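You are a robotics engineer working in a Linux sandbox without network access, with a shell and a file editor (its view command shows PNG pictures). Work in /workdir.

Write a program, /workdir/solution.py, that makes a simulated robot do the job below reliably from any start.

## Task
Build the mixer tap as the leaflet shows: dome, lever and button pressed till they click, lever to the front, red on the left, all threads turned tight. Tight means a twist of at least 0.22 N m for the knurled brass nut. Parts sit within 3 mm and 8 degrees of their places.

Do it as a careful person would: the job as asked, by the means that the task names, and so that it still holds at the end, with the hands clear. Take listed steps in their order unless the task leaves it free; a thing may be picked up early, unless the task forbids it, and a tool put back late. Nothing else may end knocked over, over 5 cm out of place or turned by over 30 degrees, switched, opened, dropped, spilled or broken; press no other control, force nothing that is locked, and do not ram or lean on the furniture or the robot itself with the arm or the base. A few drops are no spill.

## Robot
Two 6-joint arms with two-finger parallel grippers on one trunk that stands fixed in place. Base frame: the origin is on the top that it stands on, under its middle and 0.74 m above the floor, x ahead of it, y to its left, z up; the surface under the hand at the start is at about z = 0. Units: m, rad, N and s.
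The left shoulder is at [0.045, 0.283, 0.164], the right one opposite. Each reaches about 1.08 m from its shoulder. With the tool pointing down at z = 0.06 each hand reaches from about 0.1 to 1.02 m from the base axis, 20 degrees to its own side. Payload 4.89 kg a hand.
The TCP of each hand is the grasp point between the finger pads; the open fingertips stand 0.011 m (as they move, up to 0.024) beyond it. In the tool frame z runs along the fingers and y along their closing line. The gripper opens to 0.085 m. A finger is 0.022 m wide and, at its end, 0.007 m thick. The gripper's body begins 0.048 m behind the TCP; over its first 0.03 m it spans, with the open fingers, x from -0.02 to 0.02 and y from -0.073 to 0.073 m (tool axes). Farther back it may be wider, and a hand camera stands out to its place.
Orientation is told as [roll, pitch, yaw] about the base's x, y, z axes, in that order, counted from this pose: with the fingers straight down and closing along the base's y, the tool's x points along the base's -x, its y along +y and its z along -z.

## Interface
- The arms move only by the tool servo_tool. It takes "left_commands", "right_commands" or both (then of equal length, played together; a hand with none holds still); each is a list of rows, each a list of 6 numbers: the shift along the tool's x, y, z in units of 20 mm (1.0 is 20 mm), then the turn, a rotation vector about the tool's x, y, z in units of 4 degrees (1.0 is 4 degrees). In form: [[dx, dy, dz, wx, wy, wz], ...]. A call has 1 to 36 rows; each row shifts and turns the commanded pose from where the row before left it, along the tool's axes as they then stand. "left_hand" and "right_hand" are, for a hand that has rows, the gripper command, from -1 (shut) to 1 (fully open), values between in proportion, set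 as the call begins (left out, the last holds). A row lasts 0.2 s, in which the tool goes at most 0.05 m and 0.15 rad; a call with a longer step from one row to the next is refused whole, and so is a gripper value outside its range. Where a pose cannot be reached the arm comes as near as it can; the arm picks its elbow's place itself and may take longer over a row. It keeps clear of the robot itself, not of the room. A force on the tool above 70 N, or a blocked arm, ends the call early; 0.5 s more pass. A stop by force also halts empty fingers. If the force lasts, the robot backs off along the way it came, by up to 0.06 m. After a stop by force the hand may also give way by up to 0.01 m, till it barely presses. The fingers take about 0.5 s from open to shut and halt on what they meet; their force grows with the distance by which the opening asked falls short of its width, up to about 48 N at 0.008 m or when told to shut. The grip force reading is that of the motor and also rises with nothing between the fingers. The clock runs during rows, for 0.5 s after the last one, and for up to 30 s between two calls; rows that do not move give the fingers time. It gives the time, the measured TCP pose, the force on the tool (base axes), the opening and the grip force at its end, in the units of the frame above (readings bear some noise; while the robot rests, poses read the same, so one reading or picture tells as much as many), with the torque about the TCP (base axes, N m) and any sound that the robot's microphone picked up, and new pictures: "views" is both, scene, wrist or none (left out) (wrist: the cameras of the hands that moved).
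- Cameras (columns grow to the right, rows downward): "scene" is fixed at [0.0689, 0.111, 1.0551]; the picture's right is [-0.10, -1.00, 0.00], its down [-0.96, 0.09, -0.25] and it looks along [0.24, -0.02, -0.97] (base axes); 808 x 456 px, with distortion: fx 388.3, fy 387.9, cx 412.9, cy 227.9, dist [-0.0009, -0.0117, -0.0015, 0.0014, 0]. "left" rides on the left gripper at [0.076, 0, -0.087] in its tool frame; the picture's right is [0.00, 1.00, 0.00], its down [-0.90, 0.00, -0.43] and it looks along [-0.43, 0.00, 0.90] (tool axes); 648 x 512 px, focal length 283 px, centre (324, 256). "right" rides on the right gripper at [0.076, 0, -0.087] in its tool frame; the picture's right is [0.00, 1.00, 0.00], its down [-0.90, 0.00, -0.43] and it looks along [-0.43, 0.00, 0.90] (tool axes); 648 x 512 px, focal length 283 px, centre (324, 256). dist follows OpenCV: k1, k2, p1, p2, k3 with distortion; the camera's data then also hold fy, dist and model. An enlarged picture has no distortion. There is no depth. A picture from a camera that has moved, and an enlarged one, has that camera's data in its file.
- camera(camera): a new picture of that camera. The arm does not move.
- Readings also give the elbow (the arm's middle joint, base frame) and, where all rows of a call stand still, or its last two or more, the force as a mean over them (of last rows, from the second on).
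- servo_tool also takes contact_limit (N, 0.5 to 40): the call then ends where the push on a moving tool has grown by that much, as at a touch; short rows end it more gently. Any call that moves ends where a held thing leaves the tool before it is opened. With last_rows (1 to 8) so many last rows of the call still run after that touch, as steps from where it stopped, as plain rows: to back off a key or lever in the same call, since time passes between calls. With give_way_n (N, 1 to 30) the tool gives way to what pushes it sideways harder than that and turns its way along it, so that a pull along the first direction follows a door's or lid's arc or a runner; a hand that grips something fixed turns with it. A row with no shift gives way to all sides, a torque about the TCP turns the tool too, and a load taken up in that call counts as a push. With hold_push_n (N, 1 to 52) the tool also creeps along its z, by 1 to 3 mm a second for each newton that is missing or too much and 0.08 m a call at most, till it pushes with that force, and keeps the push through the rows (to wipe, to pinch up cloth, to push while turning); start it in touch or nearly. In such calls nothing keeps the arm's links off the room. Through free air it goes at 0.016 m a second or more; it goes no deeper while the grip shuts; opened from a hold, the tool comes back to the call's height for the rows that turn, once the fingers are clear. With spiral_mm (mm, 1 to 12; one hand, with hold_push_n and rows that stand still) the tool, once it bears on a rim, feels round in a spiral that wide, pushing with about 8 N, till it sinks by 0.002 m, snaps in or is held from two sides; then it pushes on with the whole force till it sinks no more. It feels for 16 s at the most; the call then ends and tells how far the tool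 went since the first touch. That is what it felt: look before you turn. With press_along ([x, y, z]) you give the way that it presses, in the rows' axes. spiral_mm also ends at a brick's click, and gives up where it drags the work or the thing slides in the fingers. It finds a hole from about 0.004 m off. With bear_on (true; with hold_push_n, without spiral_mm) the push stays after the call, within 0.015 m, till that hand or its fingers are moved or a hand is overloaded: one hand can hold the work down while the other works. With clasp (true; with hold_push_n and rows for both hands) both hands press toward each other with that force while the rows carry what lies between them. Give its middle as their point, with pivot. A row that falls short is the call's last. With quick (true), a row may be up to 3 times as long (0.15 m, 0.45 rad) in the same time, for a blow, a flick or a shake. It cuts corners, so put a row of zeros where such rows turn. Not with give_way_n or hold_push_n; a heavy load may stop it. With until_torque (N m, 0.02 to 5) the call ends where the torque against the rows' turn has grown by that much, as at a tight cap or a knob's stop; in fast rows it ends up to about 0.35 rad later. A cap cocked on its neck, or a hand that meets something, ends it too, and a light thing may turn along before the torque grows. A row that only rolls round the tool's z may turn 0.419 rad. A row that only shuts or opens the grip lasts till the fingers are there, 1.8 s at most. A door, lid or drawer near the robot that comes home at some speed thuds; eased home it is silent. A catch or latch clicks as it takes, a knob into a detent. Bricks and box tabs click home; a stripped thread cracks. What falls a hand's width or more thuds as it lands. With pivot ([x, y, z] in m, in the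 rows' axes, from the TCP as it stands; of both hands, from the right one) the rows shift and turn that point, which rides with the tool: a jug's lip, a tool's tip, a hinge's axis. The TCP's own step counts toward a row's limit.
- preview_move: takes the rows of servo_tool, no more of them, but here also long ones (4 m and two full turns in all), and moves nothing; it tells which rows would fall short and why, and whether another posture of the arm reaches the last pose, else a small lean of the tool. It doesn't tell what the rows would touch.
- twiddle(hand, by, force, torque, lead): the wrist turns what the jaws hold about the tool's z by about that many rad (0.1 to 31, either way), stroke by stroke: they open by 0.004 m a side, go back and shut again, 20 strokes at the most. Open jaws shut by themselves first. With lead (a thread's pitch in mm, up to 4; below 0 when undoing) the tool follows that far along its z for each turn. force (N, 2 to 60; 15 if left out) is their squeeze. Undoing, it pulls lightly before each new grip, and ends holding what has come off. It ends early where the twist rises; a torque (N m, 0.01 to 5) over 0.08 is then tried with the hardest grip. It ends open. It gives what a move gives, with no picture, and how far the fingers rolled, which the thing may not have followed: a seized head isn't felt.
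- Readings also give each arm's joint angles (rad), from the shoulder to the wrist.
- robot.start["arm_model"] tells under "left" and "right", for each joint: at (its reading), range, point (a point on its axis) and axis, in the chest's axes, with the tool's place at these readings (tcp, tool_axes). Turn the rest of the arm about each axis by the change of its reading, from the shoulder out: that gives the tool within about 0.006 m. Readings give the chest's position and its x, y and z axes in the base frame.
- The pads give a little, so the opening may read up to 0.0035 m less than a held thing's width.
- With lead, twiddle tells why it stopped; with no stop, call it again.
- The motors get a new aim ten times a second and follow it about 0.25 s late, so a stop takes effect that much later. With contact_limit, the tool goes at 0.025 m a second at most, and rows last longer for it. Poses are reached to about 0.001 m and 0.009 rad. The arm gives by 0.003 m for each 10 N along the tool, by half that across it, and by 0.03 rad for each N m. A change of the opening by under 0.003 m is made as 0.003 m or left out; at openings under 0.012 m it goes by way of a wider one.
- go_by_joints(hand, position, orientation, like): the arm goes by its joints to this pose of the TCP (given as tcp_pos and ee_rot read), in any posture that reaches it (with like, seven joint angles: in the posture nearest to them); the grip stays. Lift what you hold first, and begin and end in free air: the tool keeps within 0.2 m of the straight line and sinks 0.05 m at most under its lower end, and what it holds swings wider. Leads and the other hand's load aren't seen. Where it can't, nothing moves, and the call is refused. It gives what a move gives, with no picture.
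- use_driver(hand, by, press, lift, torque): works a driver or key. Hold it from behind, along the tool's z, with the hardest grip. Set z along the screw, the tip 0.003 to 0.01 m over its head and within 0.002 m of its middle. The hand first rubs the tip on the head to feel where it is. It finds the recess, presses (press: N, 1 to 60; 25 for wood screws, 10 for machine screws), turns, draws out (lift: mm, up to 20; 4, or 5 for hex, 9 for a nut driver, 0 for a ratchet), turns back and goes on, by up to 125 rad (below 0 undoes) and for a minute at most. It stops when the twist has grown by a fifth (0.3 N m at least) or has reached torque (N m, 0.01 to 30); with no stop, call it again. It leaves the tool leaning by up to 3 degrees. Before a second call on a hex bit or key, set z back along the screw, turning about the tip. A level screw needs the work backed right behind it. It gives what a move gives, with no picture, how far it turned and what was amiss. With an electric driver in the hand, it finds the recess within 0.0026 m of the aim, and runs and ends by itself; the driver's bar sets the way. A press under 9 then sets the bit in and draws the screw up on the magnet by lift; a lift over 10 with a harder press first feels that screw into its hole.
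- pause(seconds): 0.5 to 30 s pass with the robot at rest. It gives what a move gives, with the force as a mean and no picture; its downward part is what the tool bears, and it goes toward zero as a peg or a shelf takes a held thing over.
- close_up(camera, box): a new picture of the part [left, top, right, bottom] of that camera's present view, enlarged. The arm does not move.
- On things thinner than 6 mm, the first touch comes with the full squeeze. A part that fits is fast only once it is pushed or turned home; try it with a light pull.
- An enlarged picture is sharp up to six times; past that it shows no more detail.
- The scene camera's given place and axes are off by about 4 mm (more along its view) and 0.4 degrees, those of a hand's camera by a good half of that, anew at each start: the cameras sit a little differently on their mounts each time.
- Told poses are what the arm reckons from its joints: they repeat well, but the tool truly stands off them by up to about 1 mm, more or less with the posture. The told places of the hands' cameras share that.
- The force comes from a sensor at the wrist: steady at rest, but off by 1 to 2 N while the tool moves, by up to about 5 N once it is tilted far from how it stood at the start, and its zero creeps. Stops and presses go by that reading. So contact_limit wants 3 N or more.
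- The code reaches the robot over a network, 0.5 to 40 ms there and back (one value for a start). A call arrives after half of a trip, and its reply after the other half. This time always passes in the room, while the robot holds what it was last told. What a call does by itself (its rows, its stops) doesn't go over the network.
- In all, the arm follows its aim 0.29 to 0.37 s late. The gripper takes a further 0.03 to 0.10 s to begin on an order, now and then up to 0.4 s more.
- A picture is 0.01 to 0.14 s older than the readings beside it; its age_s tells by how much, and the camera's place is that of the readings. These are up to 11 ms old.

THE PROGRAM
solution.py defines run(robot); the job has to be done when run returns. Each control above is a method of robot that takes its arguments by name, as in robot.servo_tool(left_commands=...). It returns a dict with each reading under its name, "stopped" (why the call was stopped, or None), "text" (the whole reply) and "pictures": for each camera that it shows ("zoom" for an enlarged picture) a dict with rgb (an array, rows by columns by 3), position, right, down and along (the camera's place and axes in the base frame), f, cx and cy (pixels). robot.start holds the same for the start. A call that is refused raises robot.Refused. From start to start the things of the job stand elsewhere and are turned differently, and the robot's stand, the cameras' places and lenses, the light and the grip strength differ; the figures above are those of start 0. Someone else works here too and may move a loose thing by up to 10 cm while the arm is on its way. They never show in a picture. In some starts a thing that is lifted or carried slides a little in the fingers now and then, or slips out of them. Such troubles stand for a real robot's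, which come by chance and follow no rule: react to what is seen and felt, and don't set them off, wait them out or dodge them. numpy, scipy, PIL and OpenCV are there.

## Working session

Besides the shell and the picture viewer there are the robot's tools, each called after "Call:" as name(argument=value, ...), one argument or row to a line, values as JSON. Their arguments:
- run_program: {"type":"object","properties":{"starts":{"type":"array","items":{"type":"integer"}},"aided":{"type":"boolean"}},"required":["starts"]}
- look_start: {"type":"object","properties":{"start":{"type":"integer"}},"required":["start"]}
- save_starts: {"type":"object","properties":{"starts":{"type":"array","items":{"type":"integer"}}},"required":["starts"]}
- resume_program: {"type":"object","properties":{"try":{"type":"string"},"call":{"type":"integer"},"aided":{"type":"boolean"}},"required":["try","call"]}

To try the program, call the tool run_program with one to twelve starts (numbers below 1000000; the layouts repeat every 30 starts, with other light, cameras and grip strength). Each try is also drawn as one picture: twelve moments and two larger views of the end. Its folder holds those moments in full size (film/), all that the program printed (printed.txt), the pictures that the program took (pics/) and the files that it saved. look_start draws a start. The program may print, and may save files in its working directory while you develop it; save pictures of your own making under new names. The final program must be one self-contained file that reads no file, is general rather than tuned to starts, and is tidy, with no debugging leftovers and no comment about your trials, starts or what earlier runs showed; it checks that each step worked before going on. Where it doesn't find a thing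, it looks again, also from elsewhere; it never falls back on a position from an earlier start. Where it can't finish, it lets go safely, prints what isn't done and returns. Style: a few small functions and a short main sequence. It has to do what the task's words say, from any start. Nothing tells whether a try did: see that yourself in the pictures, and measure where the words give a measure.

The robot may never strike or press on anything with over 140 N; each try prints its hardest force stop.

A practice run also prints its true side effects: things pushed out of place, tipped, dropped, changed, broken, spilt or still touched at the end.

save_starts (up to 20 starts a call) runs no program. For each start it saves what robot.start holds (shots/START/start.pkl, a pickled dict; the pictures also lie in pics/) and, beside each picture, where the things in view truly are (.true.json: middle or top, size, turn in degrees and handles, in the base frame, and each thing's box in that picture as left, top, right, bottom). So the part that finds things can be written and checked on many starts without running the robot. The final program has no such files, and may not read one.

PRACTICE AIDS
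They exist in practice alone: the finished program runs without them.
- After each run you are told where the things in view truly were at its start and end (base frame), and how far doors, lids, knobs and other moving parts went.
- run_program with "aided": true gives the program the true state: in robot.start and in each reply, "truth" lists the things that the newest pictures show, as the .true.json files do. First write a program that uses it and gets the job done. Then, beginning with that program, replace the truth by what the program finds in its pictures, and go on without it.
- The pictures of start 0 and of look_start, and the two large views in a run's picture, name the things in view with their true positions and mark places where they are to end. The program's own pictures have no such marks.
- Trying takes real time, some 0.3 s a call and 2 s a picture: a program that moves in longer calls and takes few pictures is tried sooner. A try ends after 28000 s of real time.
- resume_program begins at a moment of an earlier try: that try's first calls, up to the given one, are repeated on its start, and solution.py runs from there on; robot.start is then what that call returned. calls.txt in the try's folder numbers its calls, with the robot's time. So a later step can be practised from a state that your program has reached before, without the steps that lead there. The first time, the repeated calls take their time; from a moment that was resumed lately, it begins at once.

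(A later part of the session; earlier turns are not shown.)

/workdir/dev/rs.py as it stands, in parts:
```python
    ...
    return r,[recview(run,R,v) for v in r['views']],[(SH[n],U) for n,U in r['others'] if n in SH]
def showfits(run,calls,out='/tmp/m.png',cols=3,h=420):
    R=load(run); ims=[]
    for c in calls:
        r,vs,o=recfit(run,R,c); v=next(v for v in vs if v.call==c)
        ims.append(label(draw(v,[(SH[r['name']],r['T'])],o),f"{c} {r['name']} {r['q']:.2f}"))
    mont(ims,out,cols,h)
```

Call:
run_program(
  starts=[120,121,122,124,125,126],
)

```text
start 120: the program ran to its end; ended at 702 s after 395 calls; force stops 0; side effects: none; picture: runs/046_start120/film.png
truly, at the start (base frame, m): tap base ring middle [0.205, 0.155, 0.026], turned -90.0 degrees; glide ring middle [0.2, 0.275, 0.029], turned -90.0 degrees; tap spout middle [0.432, 0.213, 0.038], turned 2.0 degrees; glide ring middle [0.29, 0.275, 0.029], turned -90.0 degrees; tap cartridge middle [0.156, 0.076, 0.046], turned 63.0 degrees; knurled brass nut middle [0.3, -0.13, 0.026], turned -90.0 degrees; tap dome middle [0.395, -0.13, 0.032], turned -90.0 degrees; tap lever middle [0.354, -0.235, 0.038], turned -90.0 degrees; hot and cold button middle [0.205, -0.225, 0.029], turned -90.0 degrees; tap leaflet middle [0.578, 0.045, 0.133], turned -90.0 degrees
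truly, at the end (base frame, m): tap base ring middle [0.335, 0.02, 0.058], turned -90.0 degrees; tap spout middle [0.269, 0.019, 0.1], turned -89.0 degrees; glide ring middle [0.336, 0.02, 0.065], turned -89.0 degrees; tap dome middle [0.335, 0.02, 0.129], turned -90.0 degrees; tap lever middle [0.299, 0.019, 0.163], turned -90.0 degrees; hot and cold button middle [0.336, 0.019, 0.171], turned -90.0 degrees; tap leaflet middle [0.578, 0.045, 0.133], turned -90.0 degrees
The tap is built.

start 121: the program ran to its end; ended at 608 s after 353 calls; force stops 0; side effects: none; picture: runs/046_start121/film.png
truly, at the start (base frame, m): tap base ring middle [0.255, 0.205, 0.026], turned -90.0 degrees; glide ring middle [0.25, 0.325, 0.029], turned -90.0 degrees; tap spout middle [0.386, 0.235, 0.049], turned -90.0 degrees; glide ring middle [0.34, 0.325, 0.029], turned -90.0 degrees; tap cartridge middle [0.199, -0.158, 0.046], turned -120.0 degrees; knurled brass nut middle [0.35, -0.08, 0.026], turned -90.0 degrees; tap dome middle [0.445, -0.08, 0.032], turned -90.0 degrees; tap lever middle [0.404, -0.185, 0.038], turned -90.0 degrees; hot and cold button middle [0.255, -0.175, 0.029], turned -90.0 degrees; tap leaflet middle [0.639, -0.008, 0.133], turned -91.0 degrees; tap body middle [0.385, 0.07, 0.072], turned -90.0 degrees; tap kit board middle [0.34, 0.07, 0.023], turned -90.0 degrees
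truly, at the end (base frame, m): tap base ring middle [0.385, 0.069, 0.058], turned -90.0 degrees; glide ring middle [0.385, 0.07, 0.113], turned -90.0 degrees; tap spout middle [0.318, 0.069, 0.1], turned -90.0 degrees; glide ring middle [0.385, 0.07, 0.065], turned -90.0 degrees; tap dome middle [0.385, 0.07, 0.129], turned -90.0 degrees; tap lever middle [0.349, 0.07, 0.163], turned -90.0 degrees; hot and cold button middle [0.385, 0.07, 0.171], turned -89.0 degrees; tap body middle [0.385, 0.07, 0.072], turned -90.0 degrees; tap kit board middle [0.34, 0.07, 0.023], turned -90.0 degrees
The tap is built.

start 122: the program ran to its end; ended at 797 s after 454 calls; force stops 0; side effects: none; picture: runs/046_start122/film.png
truly, at the start (base frame, m): tap base ring middle [0.255, 0.155, 0.026], turned -90.0 degrees; glide ring middle [0.25, 0.275, 0.029], turned -90.0 degrees; tap spout middle [0.386, 0.185, 0.049], turned -90.0 degrees; glide ring middle [0.34, 0.275, 0.029], turned -90.0 degrees; tap cartridge middle [0.23, 0.076, 0.046], turned -111.0 degrees; knurled brass nut middle [0.35, -0.13, 0.026], turned -90.0 degrees; tap dome middle [0.445, -0.13, 0.032], turned -90.0 degrees; tap lever middle [0.404, -0.235, 0.038], turned -90.0 degrees; hot and cold button middle [0.255, -0.225, 0.029], turned -90.0 degrees; tap leaflet middle [0.645, -0.065, 0.133], turned -95.0 degrees; tap body middle [0.385, 0.02, 0.072], turned -90.0 degrees; tap kit board middle [0.34, 0.02, 0.023], turned -90.0 degrees
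truly, at the end (base frame, m): tap base ring middle [0.385, 0.02, 0.058], turned -90.0 degrees; glide ring middle [0.385, 0.02, 0.113], turned -90.0 degrees; tap spout middle [0.319, 0.02, 0.1], turned -90.0 degrees; glide ring middle [0.385, 0.02, 0.065], turned -94.0 degrees; tap dome middle [0.385, 0.02, 0.129], turned -90.0 degrees; tap lever middle [0.349, 0.019, 0.163], turned -90.0 degrees; hot and cold button middle [0.385, 0.02, 0.171], turned -90.0 degrees; tap leaflet middle [0.645, -0.065, 0.133], turned -95.0 degrees; tap body middle [0.385, 0.02, 0.072], turned -90.0 degrees
spout: it slipped out of the fingers
spout: it slipped out of the fingers
The tap is built.

start 124: the program ran to its end; ended at 629 s after 362 calls; force stops 0; side effects: none; picture: runs/046_start124/film.png
truly, at the start (base frame, m): tap base ring middle [0.205, 0.205, 0.026], turned -90.0 degrees; glide ring middle [0.2, 0.325, 0.029], turned -90.0 degrees; tap spout middle [0.336, 0.235, 0.049], turned -90.0 degrees; glide ring middle [0.29, 0.325, 0.029], turned -90.0 degrees; tap cartridge middle [0.22, -0.017, 0.046], turned 131.0 degrees; knurled brass nut middle [0.3, -0.08, 0.026], turned -90.0 degrees; tap dome middle [0.395, -0.08, 0.032], turned -90.0 degrees; tap lever middle [0.354, -0.185, 0.038], turned -90.0 degrees; hot and cold button middle [0.205, -0.175, 0.029], turned -90.0 degrees; tap leaflet middle [0.581, 0.124, 0.133], turned -83.0 degrees; tap body middle [0.335, 0.07, 0.072], turned -90.0 degrees; tap kit board middle [0.29, 0.07, 0.023], turned -90.0 degrees
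truly, at the end (base frame, m): tap base ring middle [0.335, 0.07, 0.058], turned -89.0 degrees; glide ring middle [0.335, 0.07, 0.113], turned -104.0 degrees; tap spout middle [0.269, 0.069, 0.1], turned -89.0 degrees; glide ring middle [0.335, 0.07, 0.065], turned -89.0 degrees; tap dome middle [0.335, 0.07, 0.129], turned -96.0 degrees; tap lever middle [0.299, 0.069, 0.163], turned -89.0 degrees; hot and cold button middle [0.335, 0.07, 0.171], turned -89.0 degrees; tap leaflet middle [0.581, 0.124, 0.133], turned -83.0 degrees; tap body middle [0.335, 0.07, 0.072], turned -90.0 degrees
upper glide ring: it lies differently than it seemed
The tap is built.

start 125: the program ran to its end; ended at 584 s after 346 calls; force stops 0; side effects: none; picture: runs/046_start125/film.png
truly, at the start (base frame, m): tap base ring middle [0.255, 0.155, 0.026], turned -90.0 degrees; glide ring middle [0.25, 0.275, 0.029], turned -90.0 degrees; tap spout middle [0.386, 0.185, 0.049], turned -90.0 degrees; glide ring middle [0.34, 0.275, 0.029], turned -90.0 degrees; tap cartridge middle [0.198, -0.072, 0.046], turned -16.0 degrees; knurled brass nut middle [0.35, -0.13, 0.026], turned -90.0 degrees; tap dome middle [0.445, -0.13, 0.032], turned -90.0 degrees; tap lever middle [0.404, -0.235, 0.038], turned -90.0 degrees; hot and cold button middle [0.255, -0.225, 0.029], turned -90.0 degrees; tap leaflet middle [0.639, 0.104, 0.133], turned -84.0 degrees; tap body middle [0.385, 0.02, 0.072], turned -90.0 degrees
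truly, at the end (base frame, m): tap base ring middle [0.385, 0.02, 0.058], turned -89.0 degrees; glide ring middle [0.385, 0.02, 0.113], turned -90.0 degrees; tap spout middle [0.319, 0.019, 0.1], turned -89.0 degrees; glide ring middle [0.385, 0.02, 0.065], turned -90.0 degrees; tap dome middle [0.385, 0.02, 0.129], turned -90.0 degrees; tap lever middle [0.349, 0.019, 0.163], turned -89.0 degrees; hot and cold button middle [0.386, 0.02, 0.171], turned -88.0 degrees; tap leaflet middle [0.639, 0.104, 0.133], turned -84.0 degrees; tap body middle [0.385, 0.02, 0.072], turned -90.0 degrees
The tap is built.

start 126: the program ran to its end; ended at 876 s after 483 calls; force stops 0; side effects: none; picture: runs/046_start126/film.png
truly, at the start (base frame, m): tap base ring middle [0.205, 0.105, 0.026], turned -90.0 degrees; glide ring middle [0.2, 0.225, 0.029], turned -90.0 degrees; tap spout middle [0.134, -0.131, 0.032], turned -16.0 degrees; glide ring middle [0.29, 0.225, 0.029], turned -90.0 degrees; tap cartridge middle [0.185, 0.024, 0.046], turned 113.0 degrees; knurled brass nut middle [0.3, -0.18, 0.026], turned -90.0 degrees; tap dome middle [0.395, -0.18, 0.032], turned -90.0 degrees; tap lever middle [0.354, -0.285, 0.038], turned -90.0 degrees; hot and cold button middle [0.205, -0.275, 0.029], turned -90.0 degrees; tap leaflet middle [0.573, -0.071, 0.133], turned -89.0 degrees; tap body middle [0.335, -0.03, 0.072], turned -90.0 degrees; tap kit board middle [0.29, -0.03, 0.023], turned -90.0 degrees
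truly, at the end (base frame, m): tap base ring middle [0.335, -0.03, 0.058], turned -90.0 degrees; glide ring middle [0.335, -0.03, 0.113], turned -89.0 degrees; tap spout middle [0.268, -0.03, 0.1], turned -90.0 degrees; glide ring middle [0.335, -0.03, 0.065], turned -91.0 degrees; tap dome middle [0.335, -0.03, 0.129], turned -118.0 degrees; tap lever middle [0.299, -0.03, 0.163], turned -90.0 degrees; hot and cold button middle [0.335, -0.03, 0.171], turned -90.0 degrees; tap leaflet middle [0.573, -0.071, 0.133], turned -89.0 degrees; tap body middle [0.335, -0.03, 0.072], turned -90.0 degrees
nut: it slipped out of the fingers
dome: it slipped out of the fingers
dome: it slipped out of the fingers
The tap is built.
```

```bash
cd /workdir && python - <<'EOF'
import glob,json,cv2,numpy as np
fs=sorted(glob.glob('runs/046_start120/pics/*_zoom.png'))
print(len(fs),[f[-12:-9] for f in fs[-22:]])
ims=[]
sel=fs[-21:-12]
for f in sel:
    im=cv2.imread(f); s=300/max(im.shape[:2]); im=cv2.resize(im,None,fx=s,fy=s); c=np.zeros((300,300,3),np.uint8); c[:im.shape[0],:im.shape[1]]=im
    cv2.putText(c,f[-12:-9],(5,20),0,0.7,(0,255,255),2); ims.append(c)
cv2.imwrite('/tmp/m.png',np.vstack([np.hstack(ims[i:i+3]) for i in (0,3,6)]))
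EOF
```

```text
90 ['359', '360', '372', '373', '376', '384', '385', '386', '399', '410', '416', '417', '418', '419', '420', '421', '428', '429', '430', '431', '432', '433']
```

View /tmp/m.png

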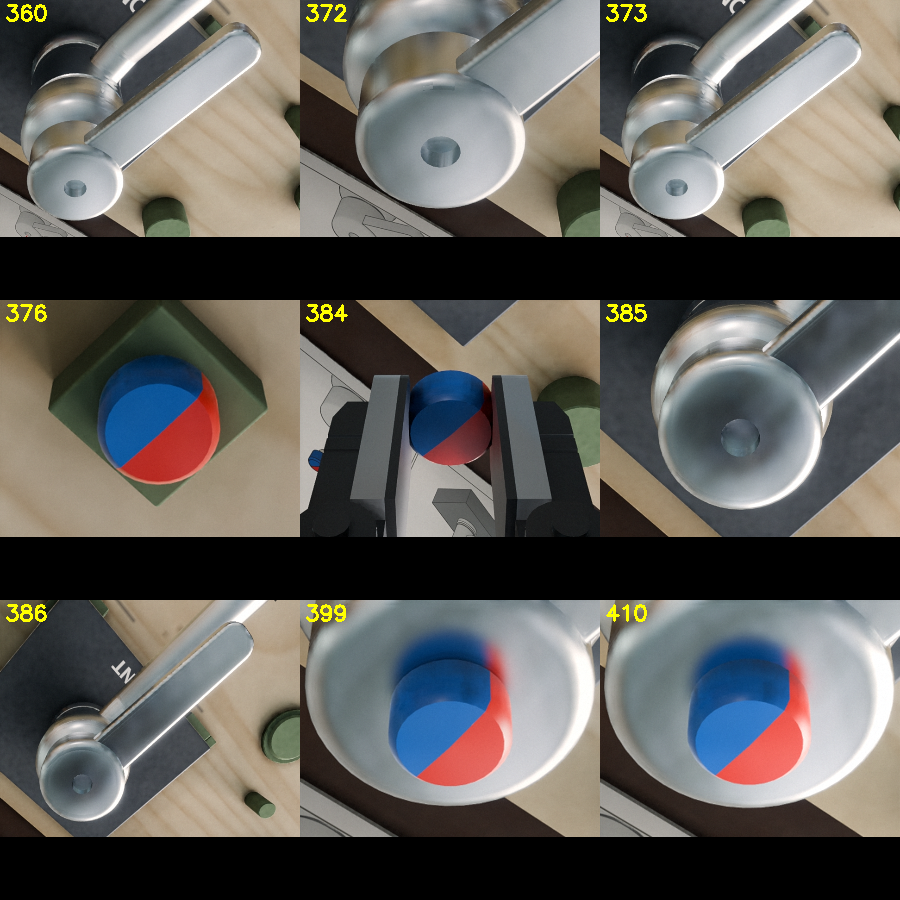

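```bash
cd /workdir && python - <<'EOF'
import glob,json,cv2,numpy as np
fs=sorted(glob.glob('runs/046_start120/pics/*_zoom.png'))
n=[int(f[-12:-9]) for f in fs]
sel=[f for f,k in zip(fs,n) if 195<k<310][-20:]
ims=[]
for f in sel:
    im=cv2.imread(f); s=220/max(im.shape[:2]); im=cv2.resize(im,None,fx=s,fy=s,interpolation=cv2.INTER_AREA); c=np.zeros((180,220,3),np.uint8); h=min(180,im.shape[0]); c[:h,:im.shape[1]]=im[:h]
    cv2.putText(c,f[-12:-9],(5,20),0,0.6,(0,255,255),2); ims.append(c)
while len(ims)%5: ims.append(0*ims[0])
cv2.imwrite('/tmp/m.png',np.vstack([np.hstack(ims[i:i+5]) for i in range(0,len(ims),5)]))
EOF
```

```text
(no output)
```

View /tmp/m.png

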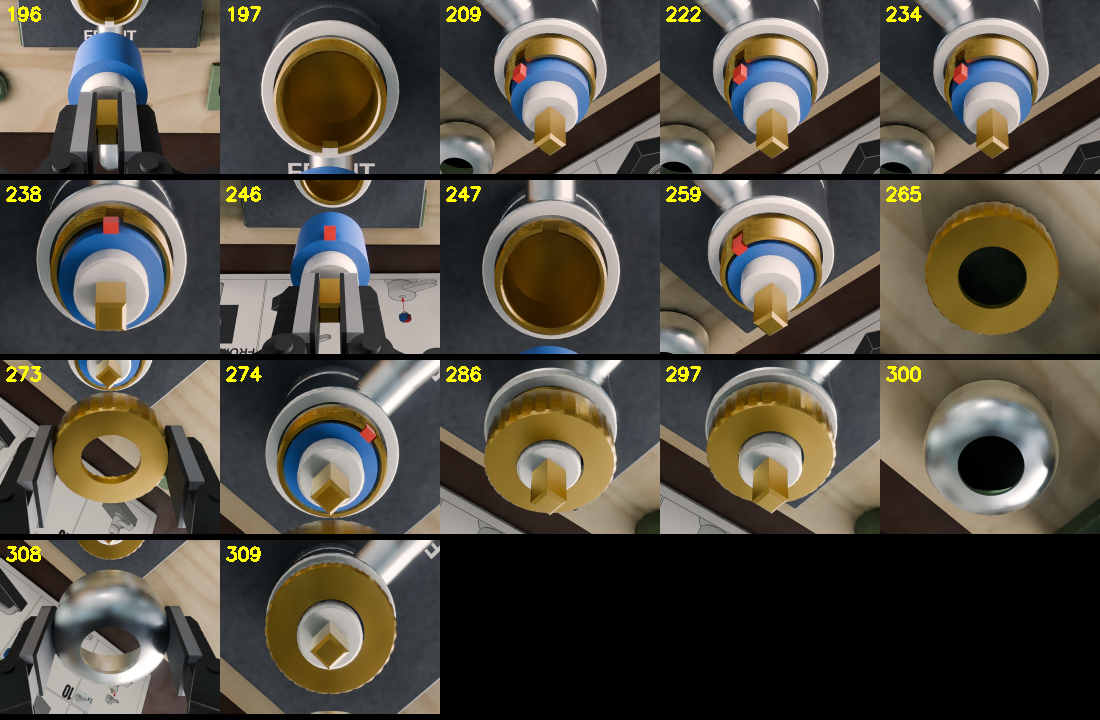

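Call:
run_program(
  starts=[128,129,130,131,132,133],
)

```text
start 128: the program ran to its end; ended at 638 s after 367 calls; force stops 0; side effects: none; picture: runs/047_start128/film.png
truly, at the start (base frame, m): tap base ring middle [0.155, 0.105, 0.026], turned -90.0 degrees; glide ring middle [0.15, 0.225, 0.029], turned -90.0 degrees; tap spout middle [0.286, 0.135, 0.049], turned -90.0 degrees; glide ring middle [0.24, 0.225, 0.029], turned -90.0 degrees; tap cartridge middle [0.095, -0.162, 0.046], turned 113.0 degrees; knurled brass nut middle [0.25, -0.18, 0.026], turned -90.0 degrees; tap dome middle [0.345, -0.18, 0.032], turned -90.0 degrees; tap lever middle [0.304, -0.285, 0.038], turned -90.0 degrees; tap leaflet middle [0.556, -0.101, 0.133], turned -88.0 degrees; tap body middle [0.285, -0.03, 0.072], turned -90.0 degrees
truly, at the end (base frame, m): tap base ring middle [0.285, -0.03, 0.058], turned -90.0 degrees; glide ring middle [0.285, -0.03, 0.113], turned -87.0 degrees; tap spout middle [0.219, -0.03, 0.1], turned -90.0 degrees; glide ring middle [0.285, -0.03, 0.065], turned -90.0 degrees; tap dome middle [0.285, -0.03, 0.129], turned -90.0 degrees; tap lever middle [0.249, -0.029, 0.163], turned -91.0 degrees; hot and cold button middle [0.285, -0.03, 0.171], turned -91.0 degrees; tap leaflet middle [0.556, -0.101, 0.133], turned -88.0 degrees
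lever: it does not go on
The tap is built.

start 129: the program ran to its end; ended at 898 s after 447 calls; force stops 0; side effects: none; picture: runs/047_start129/film.png
truly, at the start (base frame, m): tap base ring middle [0.205, 0.155, 0.026], turned -90.0 degrees; glide ring middle [0.2, 0.275, 0.029], turned -90.0 degrees; tap spout middle [0.336, 0.185, 0.049], turned -90.0 degrees; glide ring middle [0.29, 0.275, 0.029], turned -90.0 degrees; tap cartridge middle [0.149, -0.203, 0.046], turned -43.0 degrees; knurled brass nut middle [0.3, -0.13, 0.026], turned -90.0 degrees; tap dome middle [0.395, -0.13, 0.032], turned -90.0 degrees; tap lever middle [0.354, -0.235, 0.038], turned -90.0 degrees; hot and cold button middle [0.205, -0.225, 0.029], turned -90.0 degrees; tap leaflet middle [0.589, 0.015, 0.133], turned -92.0 degrees; tap body middle [0.335, 0.02, 0.072], turned -90.0 degrees; tap kit board middle [0.29, 0.02, 0.023], turned -90.0 degrees
truly, at the end (base frame, m): tap base ring middle [0.335, 0.02, 0.058], turned -90.0 degrees; glide ring middle [0.335, 0.02, 0.113], turned -92.0 degrees; tap spout middle [0.268, 0.02, 0.1], turned -90.0 degrees; glide ring middle [0.335, 0.02, 0.065], turned -90.0 degrees; tap dome middle [0.335, 0.02, 0.129], turned -90.0 degrees; tap lever middle [0.298, 0.019, 0.163], turned -89.0 degrees; hot and cold button middle [0.335, 0.02, 0.171], turned -89.0 degrees; tap leaflet middle [0.589, 0.015, 0.133], turned -92.0 degrees
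cartridge: it is not where it was
cartridge: it is not to be seen
The tap is built.

start 130: the program ran to its end; ended at 784 s after 444 calls; force stops 0; side effects: none; picture: runs/047_start130/film.png
truly, at the start (base frame, m): tap base ring middle [0.205, 0.155, 0.026], turned -90.0 degrees; glide ring middle [0.2, 0.275, 0.029], turned -90.0 degrees; tap spout middle [0.336, 0.185, 0.049], turned -90.0 degrees; tap cartridge middle [0.477, -0.004, 0.017], turned 90.0 degrees; knurled brass nut middle [0.3, -0.13, 0.026], turned -90.0 degrees; tap dome middle [0.395, -0.13, 0.032], turned -90.0 degrees; tap lever middle [0.354, -0.235, 0.038], turned -90.0 degrees; hot and cold button middle [0.205, -0.225, 0.029], turned -90.0 degrees; tap leaflet middle [0.604, -0.101, 0.133], turned -88.0 degrees; tap body middle [0.335, 0.02, 0.072], turned -90.0 degrees
truly, at the end (base frame, m): tap base ring middle [0.335, 0.02, 0.058], turned -107.0 degrees; glide ring middle [0.335, 0.02, 0.113], turned -90.0 degrees; tap spout middle [0.268, 0.019, 0.1], turned -89.0 degrees; glide ring middle [0.335, 0.019, 0.065], turned -90.0 degrees; tap dome middle [0.335, 0.02, 0.129], turned -90.0 degrees; tap lever middle [0.299, 0.019, 0.163], turned -89.0 degrees; hot and cold button middle [0.335, 0.02, 0.171], turned -89.0 degrees; tap leaflet middle [0.604, -0.101, 0.133], turned -88.0 degrees
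base ring: it slipped out of the fingers
cartridge: it lies differently than it seemed
button: it slipped out of the fingers
The tap is built.

start 131: the program ran to its end; ended at 705 s after 402 calls; force stops 0; side effects: none; picture: runs/047_start131/film.png
truly, at the start (base frame, m): tap base ring middle [0.255, 0.055, 0.026], turned -90.0 degrees; glide ring middle [0.25, 0.175, 0.029], turned -90.0 degrees; tap spout middle [0.386, 0.085, 0.049], turned -90.0 degrees; glide ring middle [0.34, 0.175, 0.029], turned -90.0 degrees; tap cartridge middle [0.211, -0.205, 0.046], turned 82.0 degrees; knurled brass nut middle [0.35, -0.23, 0.026], turned -90.0 degrees; tap dome middle [0.445, -0.23, 0.032], turned -90.0 degrees; tap lever middle [0.404, -0.335, 0.038], turned -90.0 degrees; hot and cold button middle [0.255, -0.325, 0.029], turned -90.0 degrees; tap body middle [0.385, -0.08, 0.072], turned -90.0 degrees; tap leaflet middle [0.644, -0.187, 0.133], turned -88.0 degrees; tap kit board middle [0.34, -0.08, 0.023], turned -90.0 degrees
truly, at the end (base frame, m): tap base ring middle [0.385, -0.08, 0.058], turned -90.0 degrees; glide ring middle [0.385, -0.081, 0.113], turned -88.0 degrees; tap spout middle [0.318, -0.08, 0.1], turned -90.0 degrees; glide ring middle [0.385, -0.08, 0.065], turned -88.0 degrees; tap dome middle [0.385, -0.08, 0.129], turned -90.0 degrees; tap lever middle [0.348, -0.08, 0.163], turned -90.0 degrees; hot and cold button middle [0.385, -0.08, 0.171], turned -89.0 degrees; tap leaflet middle [0.644, -0.187, 0.133], turned -88.0 degrees; tap body middle [0.385, -0.08, 0.072], turned -90.0 degrees; tap kit board middle [0.34, -0.08, 0.023], turned -90.0 degrees
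nut: it slipped out of the fingers
dome: it jams on the way down
The tap is built.

start 132: the program ran to its end; ended at 624 s after 355 calls; force stops 0; side effects: none; picture: runs/047_start132/film.png
truly, at the start (base frame, m): tap base ring middle [0.205, 0.105, 0.026], turned -90.0 degrees; glide ring middle [0.2, 0.225, 0.029], turned -90.0 degrees; tap spout middle [0.336, 0.135, 0.049], turned -90.0 degrees; glide ring middle [0.29, 0.225, 0.029], turned -90.0 degrees; tap cartridge middle [0.161, -0.063, 0.046], turned -1.0 degrees; knurled brass nut middle [0.3, -0.18, 0.026], turned -90.0 degrees; tap dome middle [0.395, -0.18, 0.032], turned -90.0 degrees; tap lever middle [0.354, -0.285, 0.038], turned -90.0 degrees; hot and cold button middle [0.205, -0.275, 0.029], turned -90.0 degrees; tap leaflet middle [0.574, -0.113, 0.133], turned -85.0 degrees; tap body middle [0.335, -0.03, 0.072], turned -90.0 degrees; tap kit board middle [0.29, -0.03, 0.023], turned -90.0 degrees
truly, at the end (base frame, m): tap base ring middle [0.335, -0.03, 0.058], turned -90.0 degrees; glide ring middle [0.335, -0.03, 0.113], turned -90.0 degrees; tap spout middle [0.269, -0.031, 0.1], turned -89.0 degrees; glide ring middle [0.335, -0.03, 0.065], turned -90.0 degrees; tap dome middle [0.335, -0.03, 0.129], turned -90.0 degrees; tap lever middle [0.299, -0.031, 0.163], turned -89.0 degrees; hot and cold button middle [0.335, -0.03, 0.171], turned -90.0 degrees; tap leaflet middle [0.574, -0.113, 0.133], turned -85.0 degrees; tap body middle [0.335, -0.03, 0.072], turned -90.0 degrees
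The tap is built.

start 133: the program ran to its end; ended at 799 s after 411 calls; force stops 0; side effects: none; picture: runs/047_start133/film.png
truly, at the start (base frame, m): tap base ring middle [0.205, 0.155, 0.026], turned -90.0 degrees; glide ring middle [0.2, 0.275, 0.029], turned -90.0 degrees; tap spout middle [0.336, 0.185, 0.049], turned -90.0 degrees; glide ring middle [0.29, 0.275, 0.029], turned -90.0 degrees; tap cartridge middle [0.086, -0.14, 0.018], turned 87.0 degrees; knurled brass nut middle [0.3, -0.13, 0.026], turned -90.0 degrees; tap dome middle [0.395, -0.13, 0.032], turned -90.0 degrees; tap lever middle [0.354, -0.235, 0.038], turned -90.0 degrees; hot and cold button middle [0.205, -0.225, 0.029], turned -90.0 degrees; tap leaflet middle [0.554, -0.042, 0.133], turned -90.0 degrees; tap body middle [0.335, 0.02, 0.072], turned -90.0 degrees
truly, at the end (base frame, m): tap base ring middle [0.335, 0.02, 0.058], turned -91.0 degrees; glide ring middle [0.335, 0.02, 0.113], turned -90.0 degrees; tap spout middle [0.269, 0.019, 0.1], turned -90.0 degrees; glide ring middle [0.335, 0.02, 0.065], turned -90.0 degrees; tap dome middle [0.335, 0.02, 0.129], turned -90.0 degrees; tap lever middle [0.299, 0.019, 0.163], turned -89.0 degrees; hot and cold button middle [0.335, 0.02, 0.171], turned -89.0 degrees; tap leaflet middle [0.554, -0.042, 0.133], turned -90.0 degrees
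cartridge: it is not where it was
The tap is built.
```

```bash
cd /workdir && md5sum solution.py runs/047_start133/solution.py runs/046_start120/solution.py; sed -n 1,4p runs/047_start130/calls.txt; grep -c twiddle runs/04[67]*/calls.txt | tr '\n' ' '; echo; grep -h twiddle runs/047_start130/calls.txt; cat runs/04[67]*/printed.txt | sort | uniq -c
```

```text
2980bd35d924fe3dff79479618f74884  solution.py
2980bd35d924fe3dff79479618f74884  runs/047_start133/solution.py
2980bd35d924fe3dff79479618f74884  runs/046_start120/solution.py
1 0.1 s preview_move
2 2.1 s servo_tool
3 2.2 s preview_move
4 4.8 s servo_tool
runs/046_start120/calls.txt:2 runs/046_start121/calls.txt:2 runs/046_start122/calls.txt:2 runs/046_start124/calls.txt:2 runs/046_start125/calls.txt:2 runs/046_start126/calls.txt:2 runs/047_start128/calls.txt:2 runs/047_start129/calls.txt:2 runs/047_start130/calls.txt:2 runs/047_start131/calls.txt:2 runs/047_start132/calls.txt:2 runs/047_start133/calls.txt:2 
273 481.4 s twiddle
274 528.6 s twiddle
     12 The tap is built.
      1 base ring: it slipped out of the fingers
      1 button: it slipped out of the fingers
      1 cartridge: it is not to be seen
      2 cartridge: it is not where it was
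      1 cartridge: it lies differently than it seemed
      1 dome: it jams on the way down
      2 dome: it slipped out of the fingers
      1 lever: it does not go on
      2 nut: it slipped out of the fingers
      2 spout: it slipped out of the fingers
      1 upper glide ring: it lies differently than it seemed
```

View /workdir/runs/047_start130/film.png

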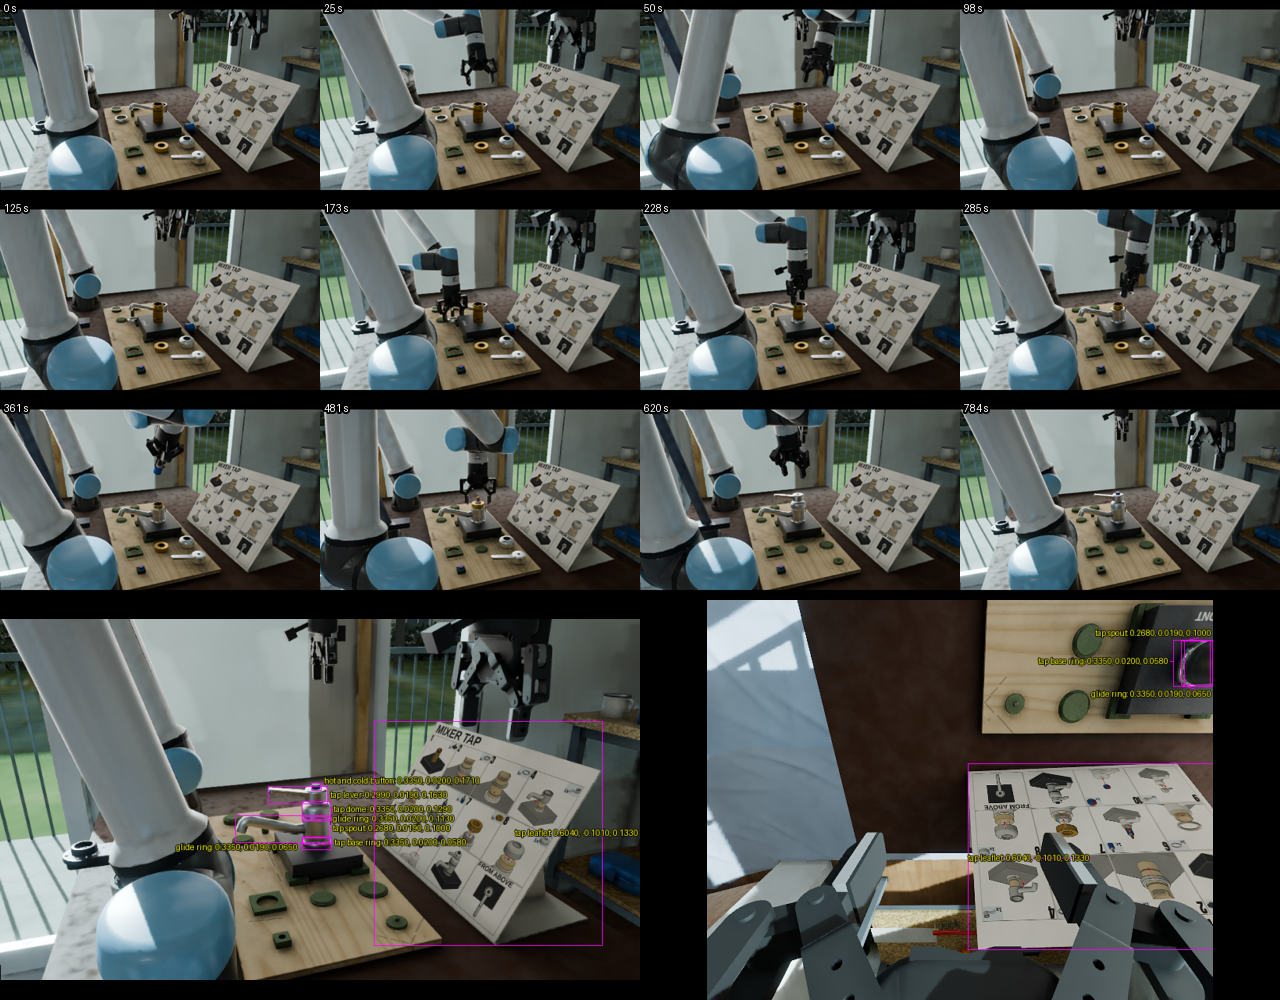

